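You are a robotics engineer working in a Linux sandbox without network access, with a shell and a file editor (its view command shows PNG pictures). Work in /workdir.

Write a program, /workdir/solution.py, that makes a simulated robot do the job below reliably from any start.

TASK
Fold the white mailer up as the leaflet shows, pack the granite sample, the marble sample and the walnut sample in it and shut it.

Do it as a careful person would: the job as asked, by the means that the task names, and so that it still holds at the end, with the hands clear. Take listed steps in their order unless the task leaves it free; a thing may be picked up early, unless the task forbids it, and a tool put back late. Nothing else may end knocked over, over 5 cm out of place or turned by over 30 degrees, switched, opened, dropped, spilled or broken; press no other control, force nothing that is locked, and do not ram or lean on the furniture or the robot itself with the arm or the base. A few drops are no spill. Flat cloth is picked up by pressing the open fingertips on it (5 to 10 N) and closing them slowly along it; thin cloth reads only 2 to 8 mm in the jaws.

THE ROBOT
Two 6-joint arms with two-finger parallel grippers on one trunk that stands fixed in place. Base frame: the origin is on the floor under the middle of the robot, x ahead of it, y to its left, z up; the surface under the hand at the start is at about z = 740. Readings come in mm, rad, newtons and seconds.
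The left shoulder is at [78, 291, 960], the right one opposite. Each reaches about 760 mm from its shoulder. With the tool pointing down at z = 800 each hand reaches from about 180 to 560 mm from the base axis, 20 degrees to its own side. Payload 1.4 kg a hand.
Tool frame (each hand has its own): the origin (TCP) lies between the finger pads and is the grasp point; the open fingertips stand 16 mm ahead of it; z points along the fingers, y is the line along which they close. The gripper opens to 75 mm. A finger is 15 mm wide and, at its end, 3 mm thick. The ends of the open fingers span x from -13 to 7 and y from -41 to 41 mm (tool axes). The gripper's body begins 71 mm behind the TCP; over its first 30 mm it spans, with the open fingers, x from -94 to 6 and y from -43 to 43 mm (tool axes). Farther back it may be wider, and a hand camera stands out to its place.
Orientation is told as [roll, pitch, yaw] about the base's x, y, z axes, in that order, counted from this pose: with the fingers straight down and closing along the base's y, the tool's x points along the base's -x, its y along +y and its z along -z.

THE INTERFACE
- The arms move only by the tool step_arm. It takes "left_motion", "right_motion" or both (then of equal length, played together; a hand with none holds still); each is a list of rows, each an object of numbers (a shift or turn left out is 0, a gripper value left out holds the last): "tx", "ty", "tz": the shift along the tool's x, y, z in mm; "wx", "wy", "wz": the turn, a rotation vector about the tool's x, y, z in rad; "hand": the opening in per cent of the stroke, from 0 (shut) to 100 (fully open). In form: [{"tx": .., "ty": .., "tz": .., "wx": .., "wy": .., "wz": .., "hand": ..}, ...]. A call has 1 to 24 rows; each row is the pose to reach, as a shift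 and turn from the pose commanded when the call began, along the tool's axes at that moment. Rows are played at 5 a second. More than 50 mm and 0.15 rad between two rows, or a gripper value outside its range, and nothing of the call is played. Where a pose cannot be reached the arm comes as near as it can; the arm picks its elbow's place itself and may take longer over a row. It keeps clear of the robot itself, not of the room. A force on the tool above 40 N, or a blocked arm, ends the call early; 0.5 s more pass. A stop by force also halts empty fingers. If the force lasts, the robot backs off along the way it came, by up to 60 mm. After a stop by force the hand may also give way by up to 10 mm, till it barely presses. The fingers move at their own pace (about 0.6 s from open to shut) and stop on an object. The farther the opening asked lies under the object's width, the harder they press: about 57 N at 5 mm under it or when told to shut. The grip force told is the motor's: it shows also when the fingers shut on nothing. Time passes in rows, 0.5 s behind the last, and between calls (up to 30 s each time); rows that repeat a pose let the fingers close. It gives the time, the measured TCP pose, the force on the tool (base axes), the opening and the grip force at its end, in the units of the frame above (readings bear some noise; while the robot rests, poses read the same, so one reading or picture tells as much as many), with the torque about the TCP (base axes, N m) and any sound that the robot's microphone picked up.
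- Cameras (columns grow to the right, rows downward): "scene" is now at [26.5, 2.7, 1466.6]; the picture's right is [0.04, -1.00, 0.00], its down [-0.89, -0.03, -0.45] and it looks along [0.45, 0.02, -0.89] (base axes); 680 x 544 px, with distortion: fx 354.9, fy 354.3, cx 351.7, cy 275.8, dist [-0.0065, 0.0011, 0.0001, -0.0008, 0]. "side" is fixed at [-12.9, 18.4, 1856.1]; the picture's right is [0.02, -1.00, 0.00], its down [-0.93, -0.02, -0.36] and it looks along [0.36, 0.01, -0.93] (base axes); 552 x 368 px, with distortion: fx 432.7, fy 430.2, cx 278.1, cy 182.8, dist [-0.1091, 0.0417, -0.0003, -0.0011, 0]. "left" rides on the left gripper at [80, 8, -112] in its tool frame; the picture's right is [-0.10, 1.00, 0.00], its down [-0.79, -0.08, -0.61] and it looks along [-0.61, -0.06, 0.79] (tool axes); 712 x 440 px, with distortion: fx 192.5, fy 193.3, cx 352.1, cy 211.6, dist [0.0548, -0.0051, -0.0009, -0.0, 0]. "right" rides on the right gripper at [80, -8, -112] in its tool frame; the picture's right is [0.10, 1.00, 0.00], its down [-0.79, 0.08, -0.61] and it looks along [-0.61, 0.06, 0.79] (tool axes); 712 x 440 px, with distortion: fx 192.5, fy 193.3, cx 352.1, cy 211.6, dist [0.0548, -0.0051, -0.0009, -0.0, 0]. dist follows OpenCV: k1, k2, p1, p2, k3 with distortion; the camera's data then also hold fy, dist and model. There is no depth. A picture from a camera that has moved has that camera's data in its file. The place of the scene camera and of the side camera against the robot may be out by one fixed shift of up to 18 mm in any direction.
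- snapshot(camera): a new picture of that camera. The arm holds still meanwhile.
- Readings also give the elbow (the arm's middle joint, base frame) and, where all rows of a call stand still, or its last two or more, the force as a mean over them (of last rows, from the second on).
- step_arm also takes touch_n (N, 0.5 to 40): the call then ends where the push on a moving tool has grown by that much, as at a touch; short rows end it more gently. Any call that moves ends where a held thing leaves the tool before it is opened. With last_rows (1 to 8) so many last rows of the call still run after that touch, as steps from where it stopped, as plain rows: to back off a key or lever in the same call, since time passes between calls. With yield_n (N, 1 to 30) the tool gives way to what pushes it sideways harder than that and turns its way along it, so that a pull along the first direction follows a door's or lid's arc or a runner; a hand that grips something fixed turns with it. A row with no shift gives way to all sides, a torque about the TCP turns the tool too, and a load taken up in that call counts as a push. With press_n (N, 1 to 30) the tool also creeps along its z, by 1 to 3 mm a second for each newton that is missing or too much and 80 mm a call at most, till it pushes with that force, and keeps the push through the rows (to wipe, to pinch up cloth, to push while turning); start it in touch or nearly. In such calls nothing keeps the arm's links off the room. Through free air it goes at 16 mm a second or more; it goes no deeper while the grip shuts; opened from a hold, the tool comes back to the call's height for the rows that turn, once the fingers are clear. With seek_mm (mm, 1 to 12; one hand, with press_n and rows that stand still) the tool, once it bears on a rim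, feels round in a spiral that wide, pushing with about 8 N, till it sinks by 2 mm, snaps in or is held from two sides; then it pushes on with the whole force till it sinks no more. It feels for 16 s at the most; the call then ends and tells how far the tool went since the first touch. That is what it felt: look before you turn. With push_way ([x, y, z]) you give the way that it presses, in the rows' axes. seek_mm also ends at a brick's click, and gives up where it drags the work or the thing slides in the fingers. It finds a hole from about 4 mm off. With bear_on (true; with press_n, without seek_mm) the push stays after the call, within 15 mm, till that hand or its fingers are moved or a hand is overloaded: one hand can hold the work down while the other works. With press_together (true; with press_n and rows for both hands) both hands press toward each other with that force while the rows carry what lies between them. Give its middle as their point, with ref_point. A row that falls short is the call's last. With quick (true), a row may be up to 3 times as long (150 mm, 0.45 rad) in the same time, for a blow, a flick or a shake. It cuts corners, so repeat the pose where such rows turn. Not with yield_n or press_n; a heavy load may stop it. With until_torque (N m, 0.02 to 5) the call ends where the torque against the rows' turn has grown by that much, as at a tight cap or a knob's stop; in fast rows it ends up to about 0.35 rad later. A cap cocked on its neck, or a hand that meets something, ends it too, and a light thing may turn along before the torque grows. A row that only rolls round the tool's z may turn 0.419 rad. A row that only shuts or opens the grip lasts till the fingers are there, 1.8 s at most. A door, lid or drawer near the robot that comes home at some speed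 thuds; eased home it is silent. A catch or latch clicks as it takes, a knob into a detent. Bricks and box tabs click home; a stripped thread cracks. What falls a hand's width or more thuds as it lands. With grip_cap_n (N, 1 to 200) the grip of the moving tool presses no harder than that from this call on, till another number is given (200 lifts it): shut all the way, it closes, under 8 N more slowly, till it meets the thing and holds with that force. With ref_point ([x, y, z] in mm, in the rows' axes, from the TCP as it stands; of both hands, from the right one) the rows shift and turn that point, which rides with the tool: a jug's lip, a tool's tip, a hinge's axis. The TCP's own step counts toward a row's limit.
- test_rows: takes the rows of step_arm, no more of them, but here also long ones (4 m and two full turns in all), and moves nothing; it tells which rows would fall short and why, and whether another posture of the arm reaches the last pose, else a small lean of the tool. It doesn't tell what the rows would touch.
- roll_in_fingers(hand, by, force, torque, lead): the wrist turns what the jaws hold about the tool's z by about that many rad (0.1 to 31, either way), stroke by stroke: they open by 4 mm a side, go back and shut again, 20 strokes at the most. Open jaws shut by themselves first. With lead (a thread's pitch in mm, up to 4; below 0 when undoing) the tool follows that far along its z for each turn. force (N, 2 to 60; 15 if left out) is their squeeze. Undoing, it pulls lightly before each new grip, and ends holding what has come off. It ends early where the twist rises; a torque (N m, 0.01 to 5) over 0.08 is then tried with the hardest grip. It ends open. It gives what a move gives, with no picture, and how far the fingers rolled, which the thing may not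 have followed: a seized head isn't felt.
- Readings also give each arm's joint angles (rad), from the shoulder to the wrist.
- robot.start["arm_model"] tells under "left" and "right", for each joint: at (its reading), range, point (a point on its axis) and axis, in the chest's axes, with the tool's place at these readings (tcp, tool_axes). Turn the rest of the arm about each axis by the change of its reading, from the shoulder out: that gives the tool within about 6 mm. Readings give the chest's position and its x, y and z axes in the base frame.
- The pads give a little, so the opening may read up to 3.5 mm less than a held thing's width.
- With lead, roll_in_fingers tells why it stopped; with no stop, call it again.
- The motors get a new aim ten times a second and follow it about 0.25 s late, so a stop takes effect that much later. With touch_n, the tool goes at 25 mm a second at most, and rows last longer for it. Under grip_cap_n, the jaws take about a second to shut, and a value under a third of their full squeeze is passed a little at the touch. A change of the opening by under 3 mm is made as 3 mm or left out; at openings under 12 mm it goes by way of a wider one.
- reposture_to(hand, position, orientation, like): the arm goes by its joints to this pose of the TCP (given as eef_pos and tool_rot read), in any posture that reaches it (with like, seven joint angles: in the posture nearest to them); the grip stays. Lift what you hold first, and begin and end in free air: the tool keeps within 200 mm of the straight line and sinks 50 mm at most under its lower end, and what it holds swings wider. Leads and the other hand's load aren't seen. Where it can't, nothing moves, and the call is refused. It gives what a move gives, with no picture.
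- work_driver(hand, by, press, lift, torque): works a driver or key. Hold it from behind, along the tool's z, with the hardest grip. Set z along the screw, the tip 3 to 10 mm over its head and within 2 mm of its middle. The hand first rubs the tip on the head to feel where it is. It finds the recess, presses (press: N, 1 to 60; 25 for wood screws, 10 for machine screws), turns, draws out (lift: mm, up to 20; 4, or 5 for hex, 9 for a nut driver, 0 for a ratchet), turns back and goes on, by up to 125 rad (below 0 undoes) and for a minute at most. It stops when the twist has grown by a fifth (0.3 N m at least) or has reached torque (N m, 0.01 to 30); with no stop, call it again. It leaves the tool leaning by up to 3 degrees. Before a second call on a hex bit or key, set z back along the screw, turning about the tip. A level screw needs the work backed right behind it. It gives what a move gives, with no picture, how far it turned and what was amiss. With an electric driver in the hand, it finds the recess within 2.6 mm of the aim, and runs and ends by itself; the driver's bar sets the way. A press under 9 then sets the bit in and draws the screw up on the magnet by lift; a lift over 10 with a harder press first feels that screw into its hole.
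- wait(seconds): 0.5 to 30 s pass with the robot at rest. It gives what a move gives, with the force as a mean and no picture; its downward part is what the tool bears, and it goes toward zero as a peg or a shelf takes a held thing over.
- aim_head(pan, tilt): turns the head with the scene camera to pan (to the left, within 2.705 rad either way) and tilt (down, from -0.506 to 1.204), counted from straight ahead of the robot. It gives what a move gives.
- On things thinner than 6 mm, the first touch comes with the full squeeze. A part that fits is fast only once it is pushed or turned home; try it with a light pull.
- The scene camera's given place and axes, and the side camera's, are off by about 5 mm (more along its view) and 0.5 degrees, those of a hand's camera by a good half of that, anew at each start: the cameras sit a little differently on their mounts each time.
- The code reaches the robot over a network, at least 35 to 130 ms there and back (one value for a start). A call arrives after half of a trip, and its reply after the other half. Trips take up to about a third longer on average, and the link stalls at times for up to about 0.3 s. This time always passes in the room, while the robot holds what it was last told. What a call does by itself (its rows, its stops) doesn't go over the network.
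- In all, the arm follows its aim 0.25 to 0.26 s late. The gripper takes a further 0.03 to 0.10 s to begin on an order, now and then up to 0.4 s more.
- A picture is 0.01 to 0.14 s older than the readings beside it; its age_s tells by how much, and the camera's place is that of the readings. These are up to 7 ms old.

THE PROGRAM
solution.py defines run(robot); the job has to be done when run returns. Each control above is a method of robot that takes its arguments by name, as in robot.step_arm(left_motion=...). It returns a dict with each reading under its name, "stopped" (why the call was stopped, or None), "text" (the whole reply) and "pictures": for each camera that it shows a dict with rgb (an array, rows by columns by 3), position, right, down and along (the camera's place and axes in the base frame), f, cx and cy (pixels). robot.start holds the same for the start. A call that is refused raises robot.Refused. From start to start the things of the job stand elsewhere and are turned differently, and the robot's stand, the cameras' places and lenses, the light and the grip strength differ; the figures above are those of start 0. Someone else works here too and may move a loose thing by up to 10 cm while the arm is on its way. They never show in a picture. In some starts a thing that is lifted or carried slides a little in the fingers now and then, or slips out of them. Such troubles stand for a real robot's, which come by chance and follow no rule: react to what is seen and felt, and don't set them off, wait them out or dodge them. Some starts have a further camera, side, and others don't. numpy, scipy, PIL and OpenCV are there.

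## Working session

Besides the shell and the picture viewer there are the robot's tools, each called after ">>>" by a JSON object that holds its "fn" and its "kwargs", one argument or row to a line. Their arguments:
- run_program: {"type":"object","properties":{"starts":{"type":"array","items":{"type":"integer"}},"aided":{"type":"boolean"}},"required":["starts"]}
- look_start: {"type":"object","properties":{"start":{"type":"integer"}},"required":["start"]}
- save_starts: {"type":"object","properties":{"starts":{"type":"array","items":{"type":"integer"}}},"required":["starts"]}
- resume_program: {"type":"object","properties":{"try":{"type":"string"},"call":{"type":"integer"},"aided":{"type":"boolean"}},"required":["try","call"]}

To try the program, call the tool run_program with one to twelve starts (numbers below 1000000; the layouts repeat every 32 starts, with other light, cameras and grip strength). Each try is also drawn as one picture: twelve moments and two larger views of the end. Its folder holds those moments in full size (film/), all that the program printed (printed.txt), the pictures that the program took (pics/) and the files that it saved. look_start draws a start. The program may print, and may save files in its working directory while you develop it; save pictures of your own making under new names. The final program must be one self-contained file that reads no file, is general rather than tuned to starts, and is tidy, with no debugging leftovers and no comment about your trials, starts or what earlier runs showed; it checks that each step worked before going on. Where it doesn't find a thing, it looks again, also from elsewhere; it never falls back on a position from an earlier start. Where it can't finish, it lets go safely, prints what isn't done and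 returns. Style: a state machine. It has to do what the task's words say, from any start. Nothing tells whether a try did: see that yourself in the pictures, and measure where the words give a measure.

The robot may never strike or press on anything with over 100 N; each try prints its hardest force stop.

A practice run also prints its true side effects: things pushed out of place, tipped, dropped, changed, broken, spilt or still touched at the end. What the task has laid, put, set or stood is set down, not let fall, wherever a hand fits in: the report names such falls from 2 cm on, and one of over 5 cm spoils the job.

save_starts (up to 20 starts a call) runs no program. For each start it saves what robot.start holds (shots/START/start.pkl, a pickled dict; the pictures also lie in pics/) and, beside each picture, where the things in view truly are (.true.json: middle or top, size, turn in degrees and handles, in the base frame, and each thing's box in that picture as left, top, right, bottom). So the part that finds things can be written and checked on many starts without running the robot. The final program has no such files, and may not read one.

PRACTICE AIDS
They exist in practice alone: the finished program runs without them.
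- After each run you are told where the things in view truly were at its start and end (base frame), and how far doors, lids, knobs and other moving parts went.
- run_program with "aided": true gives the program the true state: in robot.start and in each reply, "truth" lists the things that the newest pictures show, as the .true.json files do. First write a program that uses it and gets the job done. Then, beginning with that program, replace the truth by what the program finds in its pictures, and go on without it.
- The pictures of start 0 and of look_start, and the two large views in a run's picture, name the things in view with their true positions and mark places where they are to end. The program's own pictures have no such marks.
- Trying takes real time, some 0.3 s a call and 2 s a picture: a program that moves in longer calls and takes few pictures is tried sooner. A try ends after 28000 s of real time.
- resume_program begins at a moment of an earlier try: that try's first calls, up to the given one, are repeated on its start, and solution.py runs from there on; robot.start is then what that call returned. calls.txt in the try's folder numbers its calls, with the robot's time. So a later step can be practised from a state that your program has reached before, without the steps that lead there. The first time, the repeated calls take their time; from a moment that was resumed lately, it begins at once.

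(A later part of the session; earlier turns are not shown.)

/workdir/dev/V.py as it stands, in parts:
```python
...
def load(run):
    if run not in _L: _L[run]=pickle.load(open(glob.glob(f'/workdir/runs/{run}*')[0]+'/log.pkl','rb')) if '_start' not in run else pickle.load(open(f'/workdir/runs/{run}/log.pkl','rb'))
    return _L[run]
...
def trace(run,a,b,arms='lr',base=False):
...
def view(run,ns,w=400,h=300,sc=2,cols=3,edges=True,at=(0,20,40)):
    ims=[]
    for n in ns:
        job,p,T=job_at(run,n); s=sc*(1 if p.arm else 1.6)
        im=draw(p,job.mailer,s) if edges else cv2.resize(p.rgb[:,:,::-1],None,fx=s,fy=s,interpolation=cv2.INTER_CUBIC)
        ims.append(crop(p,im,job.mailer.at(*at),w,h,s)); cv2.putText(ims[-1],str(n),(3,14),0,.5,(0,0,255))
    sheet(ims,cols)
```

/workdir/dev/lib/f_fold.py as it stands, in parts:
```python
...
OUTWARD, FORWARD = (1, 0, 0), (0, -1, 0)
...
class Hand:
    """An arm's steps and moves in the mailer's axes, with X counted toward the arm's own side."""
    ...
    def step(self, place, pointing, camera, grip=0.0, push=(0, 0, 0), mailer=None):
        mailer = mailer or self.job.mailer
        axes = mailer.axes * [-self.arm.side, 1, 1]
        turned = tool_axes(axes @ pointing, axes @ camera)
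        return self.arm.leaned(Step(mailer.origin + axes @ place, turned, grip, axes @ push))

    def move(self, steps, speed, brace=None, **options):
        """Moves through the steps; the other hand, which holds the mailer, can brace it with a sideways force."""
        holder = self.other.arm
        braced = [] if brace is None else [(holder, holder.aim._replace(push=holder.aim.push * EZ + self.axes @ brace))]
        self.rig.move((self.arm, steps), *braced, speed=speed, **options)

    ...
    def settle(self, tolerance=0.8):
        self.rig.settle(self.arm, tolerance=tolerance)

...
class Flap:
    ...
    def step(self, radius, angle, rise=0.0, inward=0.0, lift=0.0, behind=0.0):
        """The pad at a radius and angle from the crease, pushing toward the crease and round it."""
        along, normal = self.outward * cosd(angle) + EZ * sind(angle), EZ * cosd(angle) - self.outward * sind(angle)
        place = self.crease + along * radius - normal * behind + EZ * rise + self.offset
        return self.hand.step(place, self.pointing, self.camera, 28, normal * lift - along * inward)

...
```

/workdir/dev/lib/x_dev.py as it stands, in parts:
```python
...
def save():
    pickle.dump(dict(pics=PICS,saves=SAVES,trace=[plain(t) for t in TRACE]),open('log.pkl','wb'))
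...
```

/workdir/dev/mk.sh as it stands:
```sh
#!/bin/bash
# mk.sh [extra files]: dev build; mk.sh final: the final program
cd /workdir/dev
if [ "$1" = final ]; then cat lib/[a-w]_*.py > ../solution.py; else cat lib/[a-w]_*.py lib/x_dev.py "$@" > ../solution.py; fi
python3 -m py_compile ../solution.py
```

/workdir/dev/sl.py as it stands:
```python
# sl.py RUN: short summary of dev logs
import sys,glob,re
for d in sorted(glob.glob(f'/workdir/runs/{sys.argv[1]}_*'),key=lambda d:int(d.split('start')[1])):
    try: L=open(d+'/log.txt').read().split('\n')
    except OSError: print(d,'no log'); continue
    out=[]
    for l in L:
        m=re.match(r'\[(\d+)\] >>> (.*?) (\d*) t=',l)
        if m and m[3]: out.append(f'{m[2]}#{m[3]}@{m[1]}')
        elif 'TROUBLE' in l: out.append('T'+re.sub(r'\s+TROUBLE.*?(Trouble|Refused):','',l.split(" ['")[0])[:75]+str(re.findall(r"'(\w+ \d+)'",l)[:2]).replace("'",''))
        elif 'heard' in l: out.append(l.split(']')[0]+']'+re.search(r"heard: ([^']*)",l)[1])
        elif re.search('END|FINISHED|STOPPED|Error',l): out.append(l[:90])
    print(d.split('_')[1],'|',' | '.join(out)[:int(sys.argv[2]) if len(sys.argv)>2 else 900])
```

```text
truly, at the start (base frame, mm): white mailer middle [471.0, -16.0, 741.0], turned -133.0 degrees; granite sample middle [417.0, 221.0, 749.0], turned 30.0 degrees; white mailer inside top [474.0, -19.0, 743.0], turned -133.0 degrees; marble sample middle [554.0, 263.0, 749.0], turned -104.0 degrees; walnut sample middle [708.0, -349.0, 749.0], turned 85.0 degrees; white mailer right inner wall middle [330.0, -170.0, 741.0], turned to 0.0 degrees (shut 90.0, open 0.0); white mailer right wall top middle [353.0, -145.0, 741.0], turned to 0.0 degrees (shut 90.0, open 0.0); white mailer right outer wall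 middle [376.0, -119.0, 741.0], turned to 0.0 degrees (shut 90.0, open 0.0); white mailer front wall middle [403.0, 47.0, 741.0], turned to 0.0 degrees (shut 90.0, open 0.0); white mailer right front ear middle [314.0, -51.0, 741.0], turned to -0.0 degrees (shut 90.0, open 0.0); white mailer left front ear middle [493.0, 144.0, 741.0], turned to -0.0 degrees (shut 90.0, open 0.0); white mailer right back ear middle [449.0, -175.0, 741.0], turned to 0.0 degrees (shut 90.0, open 0.0); white mailer left outer wall middle [566.0, 87.0, 741.0], turned to 0.0 degrees (shut 90.0, open 0.0); white mailer left wall top middle [589.0, 113.0, 741.0], turned to 0.0 degrees (shut 90.0, open 0.0); white mailer left inner wall middle [613.0, 138.0, 741.0], turned to 0.0 degrees (shut 90.0, open 0.0); white mailer back wall middle [540.0, -79.0, 741.0], turned to -0.0 degrees (shut 90.0, open 0.0)
truly, at the end (base frame, mm): white mailer middle [370.0, -16.0, 741.0], turned -91.0 degrees; granite sample middle [369.0, 37.0, 752.0], turned 88.0 degrees; white mailer inside top [374.0, -16.0, 743.0], turned -91.0 degrees; walnut sample middle [374.0, -68.0, 752.0], turned 88.0 degrees; white mailer right wall top middle [368.0, -121.0, 805.0], turned to 88.9 degrees (shut 90.0, open 0.0); white mailer left wall top middle [372.0, 89.0, 805.0], turned to 87.9 degrees (shut 90.0, open 0.0); white mailer right outer wall middle [368.0, -125.0, 773.0], turned to 89.6 degrees (shut 90.0, open 0.0); white mailer left outer wall middle [372.0, 92.0, 773.0], turned to 89.6 degrees (shut 90.0, open 0.0); white mailer right back ear middle [402.0, -122.0, 771.0], turned to 89.6 degrees (shut 90.0, open 0.0); white mailer left back ear middle [406.0, 88.0, 771.0], turned to 89.6 degrees (shut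 90.0, open 0.0); white mailer right inner wall middle [368.0, -117.0, 774.0], turned to 90.5 degrees (shut 90.0, open 0.0); white mailer left inner wall middle [372.0, 85.0, 774.0], turned to 91.5 degrees (shut 90.0, open 0.0); white mailer right lid wing middle [369.0, -111.0, 779.0], turned to 95.1 degrees (shut 90.0, open 0.0); white mailer left lid wing middle [373.0, 79.0, 779.0], turned to 94.5 degrees (shut 90.0, open 0.0); white mailer left front ear middle [338.0, 90.0, 772.0], turned to 89.7 degrees (shut 90.0, open 0.0); white mailer right front ear middle [334.0, -121.0, 772.0], turned to 89.5 degrees (shut 90.0, open 0.0)
truly, parts that move: white mailer right inner wall turns from 90 (shut) to 0 (open) degrees: 0 at the start, 0 to 107.7 on the way, 90.5 at the end; white mailer right wall top turns from 90 (shut) to 0 (open) degrees: 0 at the start, 0 to 98.6 on the way, 88.9 at the end; white mailer right outer wall turns from 90 (shut) to 0 (open) degrees: 0 at the start, 0 to 89.9 on the way, 89.6 at the end; white mailer front wall turns from 90 (shut) to 0 (open) degrees: 0 at the start, 0 to 160.3 on the way, 89.4 at the end; white mailer right front ear turns from 90 (shut) to 0 (open) degrees: -0 at the start, -75.8 to 157.5 on the way, 89.5 at the end; white mailer left front ear turns from 90 (shut) to 0 (open) degrees: -0 at the start, -75.8 to 158.2 on the way, 89.7 at the end; white mailer right back ear turns from 90 (shut) to 0 (open) degrees: 0 at the start, -48 to 159.4 on the way, 89.6 at the end; white mailer left outer wall turns from 90 (shut) to 0 (open) degrees: 0 at the start, -0.1 to 90.4 on the way, 89.6 at the end
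end None {'clear bench': 1, 'bring mailer': 1}

start 79: the program ran to its end; ended at 1378 s after 694 calls; force stops 0; side effects: none; picture: runs/086_start79/film.png
truly, at the start (base frame, mm): white mailer middle [492.0, -156.0, 741.0], turned 136.0 degrees; granite sample middle [399.0, 293.0, 749.0], turned 178.0 degrees; white mailer inside top [489.0, -159.0, 743.0], turned 136.0 degrees; marble sample middle [516.0, 413.0, 749.0], turned -39.0 degrees; walnut sample middle [624.0, -472.0, 749.0], turned -161.0 degrees; white mailer right back ear middle [333.0, -131.0, 741.0], turned to 0.0 degrees (shut 90.0, open 0.0); white mailer back wall middle [428.0, -224.0, 741.0], turned to -0.0 degrees (shut 90.0, open 0.0); white mailer right lid wing middle [277.0, -207.0, 741.0], turned to 0.0 degrees (shut 90.0, open 0.0); white mailer right inner wall middle [341.0, -12.0, 741.0], turned to 0.0 degrees (shut 90.0, open 0.0); white mailer right outer wall middle [391.0, -59.0, 741.0], turned to 0.0 degrees (shut 90.0, open 0.0); white mailer lid middle [364.0, -290.0, 741.0], turned to -0.0 degrees (shut 90.0, open 0.0); white mailer right wall top middle [365.0, -35.0, 741.0], turned to 0.0 degrees (shut 90.0, open 0.0); white mailer right front ear middle [460.0, 2.0, 741.0], turned to -0.0 degrees (shut 90.0, open 0.0); white mailer tuck flap middle [304.0, -353.0, 741.0], turned to -0.0 degrees (shut 90.0, open 0.0); white mailer front wall middle [556.0, -89.0, 741.0], turned to 0.0 degrees (shut 90.0, open 0.0); white mailer left back ear middle [524.0, -314.0, 741.0], turned to 0.0 degrees (shut 90.0, open 0.0)
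truly, at the end (base frame, mm): white mailer middle [380.0, -21.0, 741.0], turned -91.0 degrees; granite sample middle [405.0, 327.0, 749.0], turned -177.0 degrees; white mailer inside top [384.0, -21.0, 743.0], turned -91.0 degrees; marble sample middle [516.0, 413.0, 749.0], turned -39.0 degrees; walnut sample middle [624.0, -472.0, 749.0], turned -161.0 degrees; white mailer left wall top middle [384.0, 129.0, 793.0], turned to 32.4 degrees (shut 90.0, open 0.0); white mailer left inner wall middle [383.0, 101.0, 809.0], turned to 73.3 degrees (shut 90.0, open 0.0); white mailer right inner wall middle [376.0, -230.0, 742.0], turned to 0.1 degrees (shut 90.0, open 0.0); white mailer left lid wing middle [448.0, 97.0, 865.0], turned to 10.0 degrees (shut 90.0, open 0.0); white mailer right lid wing middle [436.0, -140.0, 866.0], turned to 26.6 degrees (shut 90.0, open 0.0); white mailer right wall top middle [377.0, -196.0, 742.0], turned to 0.1 degrees (shut 90.0, open 0.0); white mailer left outer wall middle [383.0, 108.0, 765.0], turned to 49.0 degrees (shut 90.0, open 0.0); white mailer left front ear middle [349.0, 85.0, 771.0], turned to 89.3 degrees (shut 90.0, open 0.0); white mailer right front ear middle [345.0, -125.0, 771.0], turned to 91.6 degrees (shut 90.0, open 0.0); white mailer right outer wall middle [377.0, -161.0, 742.0], turned to 0.5 degrees (shut 90.0, open 0.0); white mailer left back ear middle [419.0, 82.0, 773.0], turned to 91.0 degrees (shut 90.0, open 0.0)
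truly, parts that move: white mailer right back ear turns from 90 (shut) to 0 (open) degrees: 0 at the start, -51.3 to 160.3 on the way, 93.7 at the end; white mailer back wall turns from 90 (shut) to 0 (open) degrees: -0 at the start, -0 to 154 on the way, 86.3 at the end; white mailer right lid wing turns from 90 (shut) to 0 (open) degrees: 0 at the start, 0 to 61.6 on the way, 26.6 at the end; white mailer right inner wall turns from 90 (shut) to 0 (open) degrees: 0 at the start, 0 to 0.1 on the way, 0.1 at the end; white mailer right outer wall turns from 90 (shut) to 0 (open) degrees: 0 at the start, 0 to 0.9 on the way, 0.5 at the end; white mailer lid turns from 90 (shut) to 0 (open) degrees: -0 at the start, -6.8 to 7 on the way, 0.8 at the end; white mailer right wall top turns from 90 (shut) to 0 (open) degrees: 0 at the start, 0 to 0.2 on the way, 0.1 at the end; white mailer right front ear turns from 90 (shut) to 0 (open) degrees: -0 at the start, -75.9 to 156.8 on the way, 91.6 at the end
end square walls {'bring mailer': 2, 'square walls': 4, 'left side': 4}
```

```bash
cd /workdir/dev; python3 sl.py 086 500; for s in 67 79; do sed -n '/>>> left ears/,$p' ../runs/086_start$s/log.txt | cut -c1-200 | head -42; done
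```

```text
start66 | place mailer#1@95 | [380]click, click | [445]click, click | pack granite#1@475 | shut lid#1@630 | [653] FINISHED t=1269 real=1550
start67 | clear bench#1@61 | clear bench#2@82 | square walls#1@418 | left side#1@441 | square walls#2@486 | left side#2@509 | square walls#3@548 | left side#3@570 | square walls#4@614 | left side#4@636 | [679] STOPPED at square walls t=1292 real=1645
start68 | [356]click, click | [421]click, click | pack marble#1@479 | pack walnut#1@526 | [657] FINISHED t=1198 real=1459
start70 | place mailer#1@96 | place mailer#2@200 | front wall#1@281 | T[283] the mailer has moved[pin 1041, confirm 2030] | bring mailer#1@299 | [428]click, click | [495]click, click | pack marble#1@555 | shut lid#1@695 | [731] FINISHED t=1362 real=1630
start71 | [350]click, click | [419]click, click | [607] FINISHED t=1114 real=1432
start72 | bring mailer#1@146 | [345]click, click | [412]click, click | [590] FINISHED t=1148 real=1463
start73 | clear bench#1@61 | bring mailer#1@182 | [378]click, click | [446]click, click | [626] FINISHED t=1201 real=1494
start74 | [377]click, click | [446]click, click | pack granite#1@477 | [642] FINISHED t=1178 real=1462
start79 | bring mailer#1@78 | bring mailer#2@98 | square walls#1@428 | left side#1@450 | square walls#2@495 | left side#2@518 | square walls#3@560 | left side#3@582 | square walls#4@625 | left side#4@648 | [694] STOPPED at square walls t=1377 real=1732
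start96 | clear bench#1@58 | [366]click, click | [431]click, click | [615] FINISHED t=1167 real=1512
[274] >>> left ears  t=439 real=553
[305]    = [386.8 -25.4 -90. ]/[383. -31. -90.] front=81/89 back=79/91 lfe=95/93 lbe=94/91 rfe=-39/-41 rbe=-23/-24 rw=30/28 
[305] >>> right ears  t=518 real=647
[336]    = [387.7 -24.9 -89.9]/[384. -32. -90.] front=80/82 back=78/80 lfe=96/93 lbe=95/91 rfe=96/93 rbe=97/94 rw=31/28 
[336] >>> square walls  t=598 real=747
[359]    = [387.4 -25.1 -90. ]/[384. -32. -90.] front=92/82 back=91/79 lid=3/1 lfe=96/93 lbe=96/91 rfe=98/93 rbe=100/94 rw=31/28 
[359] >>> left side  t=650 real=812
[387]    ! step_arm ['stopped in row 5 (left hand): the held thing left the tool; the commanded pose is now the measured one']
[388]    ! step_arm ['stopped in row 1 (left hand): the held thing left the tool; the commanded pose is now the measured one']
[418]    track 3 share 0.86 moved 5.4 [387.5 -20.2 -90.3]
[418]    = [387.5 -20.2 -90.3]/[383. -27. -90.] front=87/91 back=86/92 lw=7/7 lo=51/52 lt=55/34 li=60/72 rfe=97/93 rbe=97/94 rw=29/28 
[418] >>> square walls 1 t=758 real=977
[441]    = [387.4 -20.3 -90.1]/[383. -27. -90.] front=92/88 back=92/86 lw=7/6 lo=50/52 lt=54/34 li=61/72 rfe=98/93 rbe=98/94 rw=29/28 
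[441] >>> left side 1 t=815 real=1031
[486]    track 3 share 0.89 moved 8.0 [382.6 -15.1 -90.1]
[486]    = [382.6 -15.1 -90.1]/[378. -22. -90.] front=91/92 back=90/91 lw=5/7 lo=45/50 lt=62/34 li=57/72 rfe=99/93 rbe=99/94 rw=30/28 
[486] >>> square walls 2 t=892 real=1150
[509]    = [383.  -14.5 -90.1]/[379. -22. -90.] front=91/91 back=90/89 lid=3/1 lw=8/6 lo=45/49 lt=62/34 li=56/72 rfe=99/92 rbe=99/93 rw=30/28 ri=3/-0 
[509] >>> left side 2 t=950 real=1215
[548]    track 3 share 0.87 moved 4.9 [381.  -13.2 -90.3]
[548]    = [381.  -13.2 -90.3]/[376. -20. -90.] front=90/92 back=89/91 lw=11/8 lo=45/50 lt=65/34 li=53/73 rfe=98/92 rbe=97/93 rw=29/28 
[548] >>> square walls 3 t=1023 real=1328
[570]    = [380.5 -12.8 -90.2]/[376. -20. -90.] front=92/90 back=89/89 lid=5/1 lw=9/6 lo=46/49 lt=65/34 li=53/73 rfe=98/92 rbe=98/93 rw=29/28 
[570] >>> left side 3 t=1080 real=1390
[614]    track 3 share 0.90 moved 3.9 [378.9 -11.2 -90.4]
[614]    = [378.9 -11.2 -90.4]/[374. -18. -90.] front=91/92 back=88/91 lw=10/9 lo=46/50 lt=60/34 li=57/73 rfe=97/92 rbe=97/93 rw=30/28 ri=3/-0 
[614] >>> square walls 4 t=1158 real=1492
[636]    = [379.  -11.  -90.2]/[374. -18. -90.] front=91/91 back=89/87 lid=5/1 lfe=86/89 lw=8/6 lo=46/49 lt=61/34 li=57/73 rfe=97/92 rbe=98/93 rw=30/28 ri=3/-0 
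[636] >>> left side 4 t=1215 real=1542
[679]    track 3 share 0.81 moved 6.3 [375.4  -8.5 -90.8]
[679]    = [375.4  -8.5 -90.8]/[370. -15. -90.] front=90/92 back=88/91 lw=10/8 lo=55/50 lt=58/34 li=54/73 rfe=96/92 rbe=98/93 rw=29/28 ri=4/-0 
[679] STOPPED at square walls t=1292 real=1645
[283] >>> left ears  t=494 real=622
[313]    = [385.2 -31.4 270.1]/[390. -29. -90.] front=82/90 back=82/92 lfe=95/93 lbe=97/94 rfe=-44/-43 rbe=-24/-25 rw=26/26 
[313] >>> right ears  t=574 real=720
[315]    track 1 share 0.89 moved 4.1 [388.1 -29.2 270. ]
[343]    = [385.7 -30.2 270.2]/[390. -29. -90.] front=82/82 back=78/82 lfe=95/93 lbe=96/94 rfe=95/92 rbe=97/94 rw=27/26 
[343] >>> square walls  t=654 real=834
[365]    = [385.6 -30.6 270.2]/[390. -29. -90.] front=92/83 back=90/79 lid=5/1 lfe=97/93 lbe=97/94 rfe=98/92 rbe=99/94 rw=26/26 
[365] >>> left side  t=707 real=898
[392]    ! step_arm ['stopped in row 5 (left hand): the held thing left the tool; the commanded pose is now the measured one']
[398]    ! step_arm ['stopped in row 5 (left hand): the held thing left the tool; the commanded pose is now the measured one']
[428]    = [386.4 -28.4 269.8]/[389. -26. -90.] front=86/92 back=85/92 lid=3/2 tuck=-3/0 lbe=92/94 lw=10/9 lo=50/52 lt=55/32 li=60/72 rfe=99/92 rbe=98/94 rw=25/26 
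[428] >>> square walls 1 t=821 real=1056
[450]    = [386.3 -27.8 269.9]/[390. -26. -90.] front=91/88 back=88/85 lid=6/0 lfe=94/90 lbe=91/94 lw=8/7 lo=49/52 lt=55/32 li=62/72 rfe=98/92 rbe=97/94 rw=25/26 
[450] >>> left side 1 t=880 real=1118
[495]    track 3 share 0.88 moved 4.3 [382.6 -27.7 269.8]
[495]    = [382.6 -27.7 269.8]/[386. -26. -90.] front=90/92 back=85/90 lid=3/1 lw=9/11 lo=45/49 lt=56/32 li=52/73 rfe=98/92 rbe=97/94 rw=25/26 
[495] >>> square walls 2 t=961 real=1246
[518]    = [382.9 -27.3 269.9]/[387. -26. -90.] front=91/90 back=90/86 lid=4/1 lw=7/6 lo=45/48 lt=56/32 li=53/73 rfe=98/92 rbe=98/94 rw=25/26 
[518] >>> left side 2 t=1020 real=1305
[560]    = [381.4 -25.8 269.8]/[384. -24. -90.] front=89/92 back=86/91 lid=3/1 tuck=-4/0 lw=11/10 lo=45/49 lt=63/32 li=55/73 rfe=98/92 rbe=98/94 rw=23/27 
[560] >>> square walls 3 t=1099 real=1420
[582]    = [382.4 -25.2 269.8]/[385. -24. -90.] front=91/90 back=91/86 lid=4/1 tuck=-3/0 lbe=94/92 lw=9/6 lo=44/49 lt=63/32 li=56/73 rfe=98/92 rbe=99/94 rw=26/27 ri=3/0 
[582] >>> left side 3 t=1157 real=1471
[625]    track 3 share 0.86 moved 4.0 [378.7 -24.9 269.3]
[625]    = [378.7 -24.9 269.3]/[383. -23. -90.] front=90/92 back=85/91 lid=3/1 lbe=92/94 lw=12/10 lo=48/50 lt=56/32 li=61/73 rfe=98/92 rbe=97/94 rw=24/27 ri=3/0 
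[625] >>> square walls 4 t=1236 real=1570
[648]    = [380.3 -24.9 269.3]/[383. -23. -90.] front=89/91 back=89/86 lid=5/1 lbe=92/94 lw=9/6 lo=47/50 lt=56/32 li=63/73 rfe=98/92 rbe=95/94 rw=26/27 ri=3/0 
[648] >>> left side 4 t=1295 real=1620
[694]    track 3 share 0.87 moved 4.3 [376.9 -22.5 268.4]
[694]    = [376.9 -22.5 268.4]/[380. -21. -91.] front=90/92 back=86/91 lid=3/1 tuck=-3/0 lw=11/10 lo=46/49 lt=60/32 li=57/73 rfe=95/92 rbe=96/94 rw=24/27 
[694] STOPPED at square walls t=1377 real=1732
```

```bash
cd /workdir/dev; cat > /tmp/t.py <<'E'
exec(open('/workdir/dev/V.py').read())
for run,a,b in (('086_start67',372,398),('086_start68',336,358)):
    print(run); trace(run,a,b,'l')
L=load('086_start67'); print([(e['n'],e['cam']) for e in L['pics'] if 352<e['n']<420])
view('086_start67',[357,358,416,417,418,439],w=460,h=360,sc=2.2,edges=False,at=(-80,20,60))
E
python3 /tmp/t.py; grep ">>> left side" -B1 ../runs/086_*/log.txt | grep -v ">>>" | grep -v '^--' | awk -F'[/ ]' '{print}' | cut -c13-170 | awk '!s[substr($0,1,12)]++'
```

```text
086_start67
372 l aim[222.6 -10.7   1.3] at[221.3  -9.6   1.9] F[ 5 -5  2] g28
373 l aim[199.3 -10.7  60.1] at[198.1  -9.4  60.2] F[ 3  6 -1] g28
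374 l aim[183.4 -10.7  71.5] at[172.2  -7.   71.7] F[-1  2 -1] g28
375 l aim[183.4 -10.7  71.5] at[172.1  -7.   71.7] F[ 0  1 -1] g28
376 l aim[233.5 -10.7 100.8] at[233.4 -11.7 100.6] F[ 0  0 -3] g28
379 l aim[265.9 -10.6  60. ] at[267.  -10.4  60. ] F[0 0 2] g0
380 l aim[226.9 -10.6   6. ] at[228.2 -10.9   5.7] F[ 4  3 -4] g0
381 l aim[115.1 -10.6 100.9] at[111.8  -8.9 102.6] F[ 5 -3  1] g75
382 l aim[ 94.7 -10.5  47.6] at[94.  -8.6 49.5] F[0 0 3] g72
383 l aim[ 95.5 -10.5  23.4] at[85.1 -6.  28.1] F[-3 -1  5] g31
384 l aim[ 95.5 -10.5  23.4] at[86.  -6.3 27.3] F[ 0 -1  4] g31
385 l aim[ 92.7 -10.5  10. ] at[90.5 -9.1 11.2] F[-2  2 -1] g34
386 l aim[ 92.7 -10.5  10. ] at[92.5 -9.9 10.2] F[0 1 0] g34
387 l aim[104.7 -12.2  11.3] at[104.7 -12.2  11.3] F[ 1 -1 -1] g14
388 l aim[104.3 -12.4  11.3] at[104.3 -12.4  11.3] F[ 1 -1 -1] g14
389 l aim[104.7 -12.2  11.3] at[104.9 -12.5  11.2] F[-2  2  0] g14
390 l aim[104.7 -12.2  11.3] at[104.9 -12.5  11.1] F[-2  1 -2] g14
391 l aim[103.7 -10.5  12. ] at[105.6 -12.2  11.1] F[-1  0  0] g14
392 l aim[106.2 -10.6  13. ] at[108.4 -12.3  11.7] F[-1  0  0] g8
393 l aim[106.2 -10.6  13. ] at[108.6 -12.4  11.7] F[ 0  0 -4] g8
394 l aim[108.9 -10.6   8. ] at[114.2 -12.3   5.6] F[-3  2  2] g16
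395 l aim[106.2 -10.6  13. ] at[104.6 -10.8  11.1] F[ 0  0 -3] g16
396 l aim[106.2 -10.6  13. ] at[108.5 -10.5  11.6] F[-1  0  0] g8
397 l aim[106.2 -10.6  13. ] at[108.5 -10.5  11.6] F[0 1 0] g8
398 l aim[108.9 -10.6   8. ] at[116.4 -12.5   5.4] F[-5  2  2] g16
086_start68
336 l aim[184.   -9.5  72.8] at[175.9  -7.5  72. ] F[ 1  0 -1] g28
337 l aim[184.   -9.5  72.8] at[175.6  -7.4  72.3] F[2 0 0] g28
338 l aim[234.1  -9.6 100.8] at[232.   -9.   98.8] F[-1  1 -3] g28
341 l aim[265.4 -11.6  60. ] at[265.4 -11.3  60.2] F[0 0 3] g0
342 l aim[226.4 -11.7   6. ] at[227.  -12.5   4.7] F[ 1  1 -2] g0
343 l aim[114.5 -11.9 100.9] at[110.3 -11.4 101.8] F[ 4 -5  1] g75
344 l aim[ 94.1 -11.9  47.6] at[ 96.3 -11.8  47.7] F[ 2 -2  2] g72
345 l aim[ 94.9 -11.9  23.4] at[93.7 -9.3 25.3] F[0 0 4] g29
346 l aim[ 94.9 -11.9  23.4] at[92.1 -9.9 23.8] F[ 2 -1  2] g32
347 l aim[ 92.2 -11.9  10. ] at[ 92.  -10.2  12.7] F[0 1 3] g35
348 l aim[ 92.2 -11.9  10. ] at[ 92.1 -11.8   9.8] F[1 1 3] g35
349 l aim[ 97.5 -11.1   9.3] at[ 97.5 -11.1   9.3] F[ 0  1 -1] g12
350 l aim[ 97.5 -11.1   9.3] at[ 97.7 -11.1   9.3] F[ 0  0 -2] g12
351 l aim[103.2 -11.9  12. ] at[102.7 -13.    9.6] F[-3  1 -1] g12
352 l aim[105.7 -11.9  13. ] at[106.8 -14.2  12.5] F[ 0 -1 -1] g9
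353 l aim[105.7 -11.9  13. ] at[107.  -14.3  12.5] F[ 0  0 -2] g9
354 l aim[108.4 -11.9   8. ] at[113.5 -14.6   6.2] F[-3  0  2] g17
355 l aim[105.7 -11.9  13. ] at[105.6 -12.2  13.4] F[ 2 -2  1] g16
356 l aim[105.7 -11.9  13. ] at[106.8 -12.5  13.5] F[-2  3  0] g9
357 l aim[105.4 -11.9  77. ] at[105.3 -12.2  78.7] F[0 0 1] g0
358 l aim[105.4 -11.9  77. ] at[105.9 -12.4  76.4] F[ 1 -1  3] g0
[(357, 'scene'), (358, 'left'), (359, 'right'), (361, 'scene'), (366, 'scene'), (367, 'left'), (377, 'scene'), (378, 'left'), (416, 'scene'), (417, 'left'), (418, 'right')]
start66/log.txt-[348]    = [391.1  -7.3 -87.1]/[393.  -9. -87.] front=92/83 back=93/80 lfe=97/92 lbe=99/94 rfe=99/92 rbe=100/94 rw=28/27 
start67/log.txt-[359]    = [387.4 -25.1 -90. ]/[384. -32. -90.] front=92/82 back=91/79 lid=3/1 lfe=96/93 lbe=96/91 rfe=98/93 rbe=100/94 rw=31/28 
start68/log.txt-[320]    = [383.7 -35.5 -89.2]/[378. -40. -89.] front=93/80 back=92/80 lfe=95/92 lbe=97/92 rfe=96/94 rbe=95/93 rw=28/27 
start70/log.txt-[393]    = [384.9  -9.6 -90.3]/[382. -11. -91.] front=92/82 back=92/80 lfe=97/92 lbe=98/93 lw=-3/-1 rfe=97/93 rbe=98/94 rw=31/29 
start71/log.txt-[317]    = [387.  -12.4 -89.8]/[379. -16. -90.] front=92/82 back=93/79 lfe=98/93 lbe=98/95 rfe=98/93 rbe=97/93 rw=30/29 
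start72/log.txt-[312]    = [384.2 -11.5 -89.7]/[384.  -8. -89.] front=91/81 back=91/79 lfe=97/93 lbe=96/93 rfe=96/93 rbe=94/93 rw=29/29 
start73/log.txt-[346]    = [387.1  -8.6 -89.6]/[377. -16. -90.] front=92/82 back=91/79 lfe=96/93 lbe=95/92 rfe=98/93 rbe=99/94 rw=30/29 
start74/log.txt-[341]    = [385.1 -14.5 -88.9]/[390. -15. -89.] front=93/84 back=91/79 lbe=97/95 rfe=98/92 rbe=99/94 rw=29/28 
start79/log.txt-[365]    = [385.6 -30.6 270.2]/[390. -29. -90.] front=92/83 back=90/79 lid=5/1 lfe=97/93 lbe=97/94 rfe=98/92 rbe=99/94 rw=26/26 
start96/log.txt-[330]    = [378.7 -10.7 -91.9]/[368. -11. -92.] front=92/83 back=91/80 lid=3/1 lfe=99/93 lbe=98/94 rfe=96/92 rbe=97/92 rw=27/27 
```

View /workdir/view/a.png

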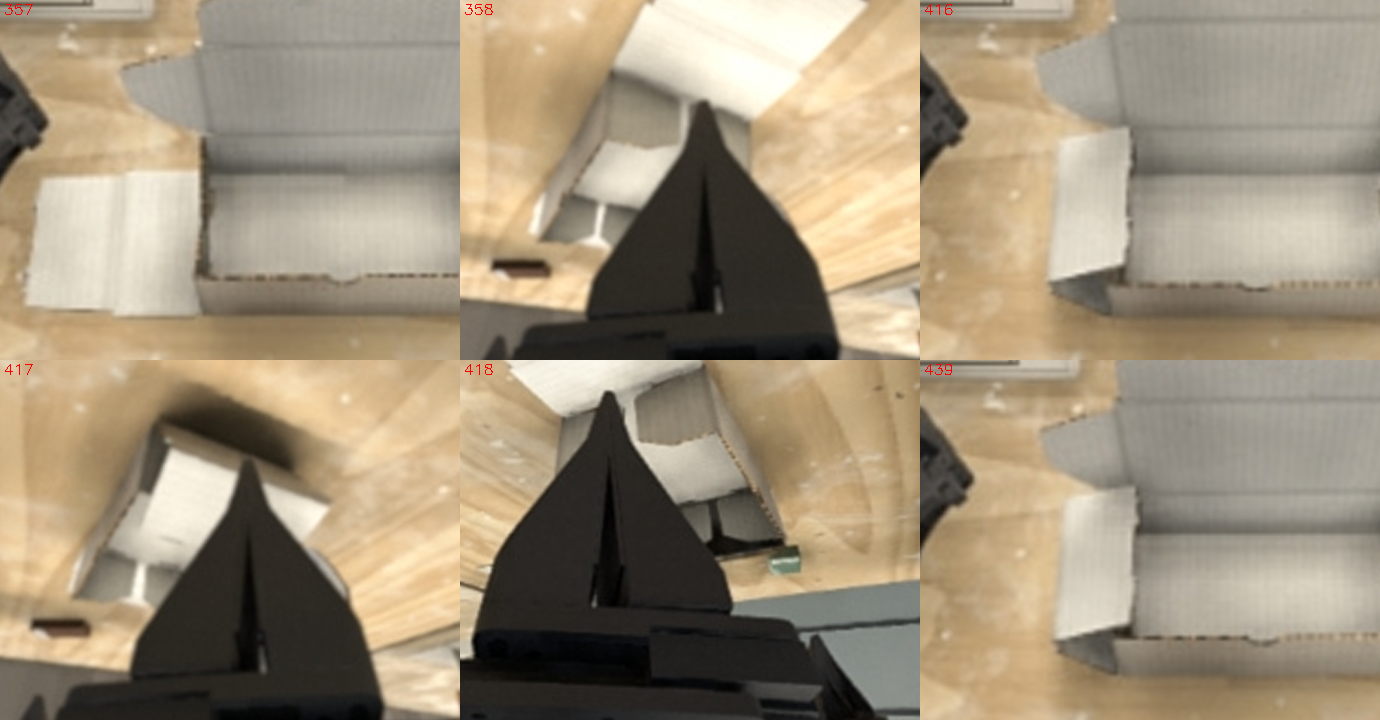

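```bash
cd /workdir/dev; cat lib/x_dev.py | cut -c1-220; cat lib/c_box.py | sed -n 1,75p
```

```text
import base64, sys, pickle, time, zlib, traceback
np.set_printoptions(precision=1,suppress=True,linewidth=200)
TN={'front wall':'front','back wall':'back','lid':'lid','tuck flap':'tuck'}
for e in('left ','right '): TN.update({e+'front ear':e+'front ear',e+'back ear':e+'back ear',e+'outer wall':e+'outer',e+'wall top':e+'top',e+'inner wall':e+'inner',e+'lid wing':e+'wing'})
def short(n): return ''.join(w[0] for w in n.split()) if ' ' in n else n
RESUME=None; STOP=None; PICS=[]; SAVES={}; D=type('D',(),dict(n=0,truth={},job=None,clock=0,t0=time.time()))
def say(*a):
    with open('log.txt','a') as f: print(f'[{D.n}]',*a,file=f)
class Proxy:
    def __init__(s,r,start): s.r=r; s.start=start; s.Refused=r.Refused
    def __getattr__(s,k):
        def call(**kw):
            D.n+=1; r=getattr(s.r,k)(**kw); D.clock=r.get('clock',D.clock)
            if k=='snapshot': D.truth.update({t['name']:t for t in r.get('truth') or []})
            else:
                extra=[l for l in r['text'].split('\n') if l.strip() and (':' not in l or not l.startswith(('left_','right_','left joints','right joints','clock','chest','head','stops so')))]
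                if extra: say('   !',k,str(extra)[:230])
                TRACE.append((D.n,k,{x:r.get(x) for x in r if x.startswith(('left_','right_'))},[(a.aim,a.trim) for a in D.job.rig.arms]))
                if MARGIN and k=='step_arm': margin(s.r,r)
                if PEEK and D.n>=PEEK[0] and k=='step_arm': peek(r)
            return r
        return call
TRACE=[]; PEEK=None; MARGIN=False; LOW={}
def margin(robot,r):
    rig=D.job.rig; rig.take(r); a,b=rig.arms; d=b.read[0]-a.read[0]
    if np.linalg.norm(d)>300: return
    f=sys._getframe(); where=''
    while f:
        if f.f_code.co_name not in('margin','call','play','move','swing','<listcomp>','settle') and not where: where=f'{f.f_code.co_name}:{f.f_lineno}'
        f=f.f_back
    D.n+=1; t=robot.test_rows(left_motion=[dict(zip(('tx','ty','tz'),map(float,a.read[1].T@vec(0,-k,0)))) for k in range(3,25,3)])['text']
    m=re.search(r'row (\d+)[^;]*other arm',t)
    if m: say('   MARGIN',where,3*int(m[1])-3)
def peek(r):
    job=D.job; job.rig.take(r); D.truth={}; f=sys._getframe(); where=''
    while f:
        if f.f_code.co_name not in('peek','call','play','move','swing','<listcomp>') and not where: where=f'{f.f_code.co_name}:{f.f_lineno}'
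        f=f.f_back
    for c in PEEK[1]: job.rig.picture(getattr(job.rig,c,None))
    h=getattr(job,PEEK[2]); T={TN[k[13:]]:t['now'] for k,t in D.truth.items() if k[13:] in TN}; c=D.truth.get('white mailer')
    say('     ',where,h.place,(h.arm.force@h.axes).round().astype(int),f'g{h.arm.gap:.0f}',*[f'{short(k)}={v:.0f}' for k,v in T.items() if short(k) in PEEK[3].split()],c['centre'][:2]+[c['yaw']] if c else '')
def plain(v):
    if isinstance(v,Mailer): return ('M',v.pose.tolist(),{k:float(x) for k,x in v.folds.items()})
    if isinstance(v,Step): return ('St',[plain(x) for x in v])
    if isinstance(v,Sample): return ('Sa',v.p.tolist(),float(v.yaw))
    if isinstance(v,np.ndarray): return ('A',v.tolist())
    if isinstance(v,dict): return {k:plain(x) for k,x in v.items()}
    if isinstance(v,(list,tuple)): return ('L',[plain(x) for x in v])
    return v.item() if isinstance(v,np.generic) else v
def rich(v):
    if isinstance(v,dict): return {k:rich(x) for k,x in v.items()}
    if not isinstance(v,tuple): return v
    return {'M':lambda:Mailer(*v[1],v[2]),'St':lambda:Step(*map(rich,v[1])),'Sa':lambda:Sample(vec(*v[1]),v[2]),'A':lambda:np.array(v[1]),'L':lambda:[rich(x) for x in v[1]]}[v[0]]()
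def state_of(job,bench=True):
    r=job.rig
    return plain(dict(mailer=job.mailer,station=job.station,samples=job.samples,packed=job.packed,clicks=dict(job.clicks),tries=dict(job.tries),finished=list(job.finished),head=r.head_terms,
        reply={k:v for k,v in r.reply.items() if k not in('pictures','truth')},arms=[dict(terms=a.terms,trim=a.trim,command=a.command,aim=a.aim) for a in r.arms],
        bench=(job.bench.front,np.minimum(job.bench.distances,250).astype(np.uint8).tobytes()) if job.bench and bench else None))
def restore(job,s):
    for k in('mailer','station','samples','packed'): setattr(job,k,s[k])
    job.clicks=Counter({k+'side'*k.endswith(' '):v for k,v in s.get('clicks',{}).items()}); job.tries=Counter(s['tries']); job.finished=set(s['finished']); job.rig.head_terms[:]=s['head']; job.rig.take(s['reply'])
    for a,d in zip(job.rig.arms,s['arms']): a.terms[:]=d['terms']; a.trim=d['trim']; a.command=tuple(d['command']); a.aim=d['aim']
    if s['bench']: job.bench=Bench.__new__(Bench); job.bench.front=s['bench'][0]; job.bench.distances=np.frombuffer(s['bench'][1],np.uint8).reshape(len(MAP_X),-1).astype(np.float32)
def _picture(self,arm=None):
    cam=arm.name if arm else 'scene'; c=self.robot.snapshot(camera=cam)['pictures'][cam]; d=dict(c)
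    d['png']=cv2.imencode('.jpg',d.pop('rgb')[:,:,::-1],[cv2.IMWRITE_JPEG_QUALITY,96,cv2.IMWRITE_JPEG_SAMPLING_FACTOR,cv2.IMWRITE_JPEG_SAMPLING_FACTOR_444])[1]
    PICS.append(dict(cam=cam,pic=d,n=D.n,state=state_of(D.job,False),truth=dict(D.truth))); return Picture(c,self,arm)
def report(job):
    m=job.mailer
    if m is None: return ''
    T={TN[k[13:]]:t['now'] for k,t in D.truth.items() if k[13:] in TN and 'now' in t}; c=D.truth.get('white mailer')
    s=f"{m.pose}"+(f"/{vec(*c['centre'][:2],c['yaw'])}" if c else '')
    for k,v in m.folds.items():
        t=T.get(k,v)
        if max(abs(v),abs(t))>3 and not(k.split()[-1] in('outer','top','inner','ear') and abs(v-90)<3.5 and abs(t-90)<3.5): s+=f' {short(k)}={v:.0f}'+(f'/{t:.0f}' if k in T else '')
    return s
def samples_text(job):
    s=''
    for k in SAMPLES:
        t=D.truth.get(k+' sample'); e=job.samples.get(k)
        s+=f' {k[:3]}='+(f'{vec(*e.p[:2],e.yaw).round()}' if e else f'in{job.packed[k][:2].round()}' if k in job.packed else '?')+(f"/{vec(*t['centre'],(t['yaw']+90)%180).round()}" if t else '')
    return s
def save():
    pickle.dump(dict(pics=PICS,saves=SAVES,trace=[plain(t) for t in TRACE]),open('log.pkl','wb'))
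def instrument():
    global perform,track,locate_sample
    Rig.picture=_picture; _perform,_track,_locate,_let=perform,track,locate_sample,Job.let_go
    def perform(job,name):
        SAVES[D.n]=name,state_of(job)
        if name==STOP: raise Trouble('STOP')
        say('>>>',name,job.tries[name] or '',f't={D.clock:.0f} real={time.time()-D.t0:.0f}')
        try: _perform(job,name)
        finally: save()
        say('   =',report(job),samples_text(job) if name.split()[0] in('find','clear','pack') else '')
    def track(pictures,mailer,doubts):
        old=mailer.changed(); share=_track(pictures,mailer,doubts); d=mailer.distance_from(old)
        if share<.8 or d>3: say(f'   track {len(pictures)} share {share:.2f} moved {d:.1f}',mailer.pose)
        return share
    def locate_sample(pictures,mailer,kind,near,reach=30):
        s,sure=_locate(pictures,mailer,kind,near,reach); t=D.truth.get(kind+' sample')
        if reach!=30: say('   locate',kind,vec(*s.p[:2],s.yaw),f'{sure:.2f}',vec(*t['centre'],(t['yaw']+90)%180) if t else '')
        return s,sure
    def let_go(job):
        say('   TROUBLE',traceback.format_exc().strip().split('\n')[-1],[l.split(', in ')[-1]+l.split(',')[1][5:] for l in traceback.format_exc().split('\n') if ', in ' in l][2:5]); _let(job)
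    Job.let_go=let_go
def run(robot):
    instrument(); name='survey'; s=None
    if RESUME: D.n,name,s=pickle.loads(zlib.decompress(base64.b64decode(RESUME))); s=rich(s)
    job=D.job=Job(Proxy(robot,s['reply'] if s else robot.start))
    if s: restore(job,s)
    try:
        if 'begin' in globals(): name=begin(job,name)
        while name and job.tries[name]<STATES[name].tries:
            perform(job,name); name=next_state(job,name)
    except (Trouble,robot.Refused) as t: say('END',t)
    except Exception: say(traceback.format_exc())
    SAVES[D.n]=name,state_of(job); save(); say('FINISHED' if not name else 'STOPPED at '+name,f't={D.clock:.0f} real={time.time()-D.t0:.0f}'); print('end',name,dict(job.tries-Counter(list(STATES))))


# ---------------------------------------------------------------- the mailer

# The mailer's own axes: X along the front wall to the right, Y toward the lid, Z up; the origin is under the floor's
# middle. A panel is (parent, a point of its crease, the way it extends from there, its outline), all of the flat blank.
def mirrored(points, sx=-1, sy=1):
    return [(x * sx, y * sy) for x, y in points]


def both_halves(half):
    return half + mirrored(half)[::-1]


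EAR = [(105, 63.5), (108, 63.5), (160, 65), (163.7, 69), (163.7, 106.8), (138.7, 120.6), (105, 123)]
WING = [(97, 127.4), (100.1, 127.6), (114.5, 132.2), (129.2, 144.4), (142, 161.3), (152, 178.4), (152.1, 219.1),
        (97, 238.4)]
PANELS = {
    "floor": (None, (0, 0), (0, 1), both_halves([(108.3, -61.5), (108.3, 61.5)])),
    "front": ("floor", (0, -61.5), (0, -1),
              both_halves([(105, -61.5), (105, -124.7), (10, -124.8), (7, -118), (2, -115)])),
    "back": ("floor", (0, 61.5), (0, 1), both_halves([(105, 61.5), (105, 124.5)])),
    "lid": ("back", (0, 124.5), (0, 1), both_halves([(98.5, 124.5), (98.5, 244.3)])),
    "tuck": ("lid", (0, 244.3), (0, 1), both_halves([(93, 244.3), (93, 284.8), (86.7, 295.7), (75.5, 301.9)])),
}
for sx, end in ((-1, "left "), (1, "right ")):
    PANELS.update({
        end + "front ear": ("front", (105 * sx, 0), (sx, 0), mirrored(EAR, sx, -1)),
        end + "back ear": ("back", (105 * sx, 0), (sx, 0), mirrored(EAR, sx)),
        end + "wing": ("lid", (97 * sx, 0), (sx, 0), mirrored(WING, sx)),
        end + "outer": ("floor", (108.3 * sx, 0), (sx, 0),
                        mirrored([(108.3, -62), (171.3, -63), (171.3, 63), (108.3, 62)], sx)),
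        end + "top": (end + "outer", (171.3 * sx, 0), (sx, 0),
                      mirrored([(171.3, -61), (178, -59.1), (178, 59.1), (171.3, 61)], sx)),
        end + "inner": (end + "top", (178 * sx, 0), (sx, 0),
                        mirrored([(178, -59.1), (241.3, -56), (241.3, 56), (178, 59.1)], sx)),
    })


NAMES = list(PANELS)
CREASES = np.array([(*PANELS[name][1], 1.5) for name in NAMES])
CREASE_AXES = np.array([(PANELS[name][2][1], -PANELS[name][2][0], 0.0) for name in NAMES])


def rides_on(name, other):
    return name is not None and (name == other or rides_on(PANELS[name][0], other))


RIDES_ON = np.array([[rides_on(name, other) for other in NAMES] for name in NAMES])
PANEL_MAP = np.full((900, 1000), -1, np.int32)
for index, name in enumerate(NAMES):
    corners = np.round((np.array(PANELS[name][3]) + [250, 135]) * 2).astype(np.int32)
    cv2.fillPoly(PANEL_MAP, [corners], index)


def panel_at(flat):
    """The index of the panel at points of the flat blank, or -1."""
    cells = np.clip((flat[..., :2] + [250, 135]) * 2 + 0.5, 0, [999, 899]).astype(int)
    return PANEL_MAP[cells[..., 1], cells[..., 0]]


def panel_edges(spacing=6.0):
    """Points along all panels' edges: the panel, the place, the outward way, and whether the card is cut there."""
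    rows = []
    for index, name in enumerate(NAMES):
        corners = np.array([(x, y, 1.5) for x, y in PANELS[name][3]])
        for a, b in zip(corners, np.roll(corners, -1, 0)):
            count = int(np.linalg.norm(b - a) / spacing - 0.3)
            for k in range(count):
                p, out = a + (b - a) * (k + 0.5) / count, cross(unit(b - a), EZ)
                out = out if panel_at(p - 2 * out) == index else -out
                other = int(panel_at(p + 1.2 * out))
                crease = other >= 0 and (PANELS[name][0] == NAMES[other] or PANELS[NAMES[other]][0] == name)
                if not (abs(p[0]) > 240 and 19 < abs(p[1]) < 46):
                    rows.append((index, p, out, not crease))
```

```bash
cd /workdir/dev; cat > /tmp/x.py <<'E'
PEEK=(380,['scene','right'],'left','lo lt li lw back lid front lbe lfe')
_mv=Hand.move
def _move(self,steps,speed,**o):
    if D.n>=378 and self.arm.name=='left' and isinstance(steps,list) and not o:
        for s in steps: _mv(self,s,speed)
    else: _mv(self,steps,speed,**o)
Hand.move=_move
_ls=lock_side
def lock_side(w):
    def upright(X, Z, grip, outward=0.0, down=0.0): return w.step((X, -12, Z), (0, 0.5, -1), FORWARD, grip, (outward, 0, -down))
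    w.move([upright(109.8 - grip / 2, Z, grip) for Z, grip in ((22, 34), (12, 36), (10, 36))], 4)
    w.settle()
    w.move([upright(109.8 - grip / 2, Z, grip) for Z, grip in ((10.5, 28), (11, 20), (12, 14))], 4)
    w.move([upright(105.3, 13, 5)] * 4, 4, grip_cap_n=30)
    save(); raise RuntimeError
E
python3 res.py 086_start67 359 "" /tmp/x.py; cat res.py
```

```text
086_start67 359 left side
# res.py RUNDIR CALL [STOPSTATE] [extra.py]: dev build that resumes there
import sys,pickle,zlib,base64,os,glob
d=glob.glob(f'/workdir/runs/{sys.argv[1]}*')[0]; n=int(sys.argv[2]); name,s=pickle.load(open(d+'/log.pkl','rb'))['saves'][n]
open('/tmp/res_.py','w').write(f"RESUME={base64.b64encode(zlib.compress(pickle.dumps((n,name,s))))!r}\nSTOP={(sys.argv[3] if len(sys.argv)>3 else None)!r}\n")
os.system('/workdir/dev/mk.sh /tmp/res_.py '+' '.join(sys.argv[4:])); print(os.path.basename(d),n,name)
```

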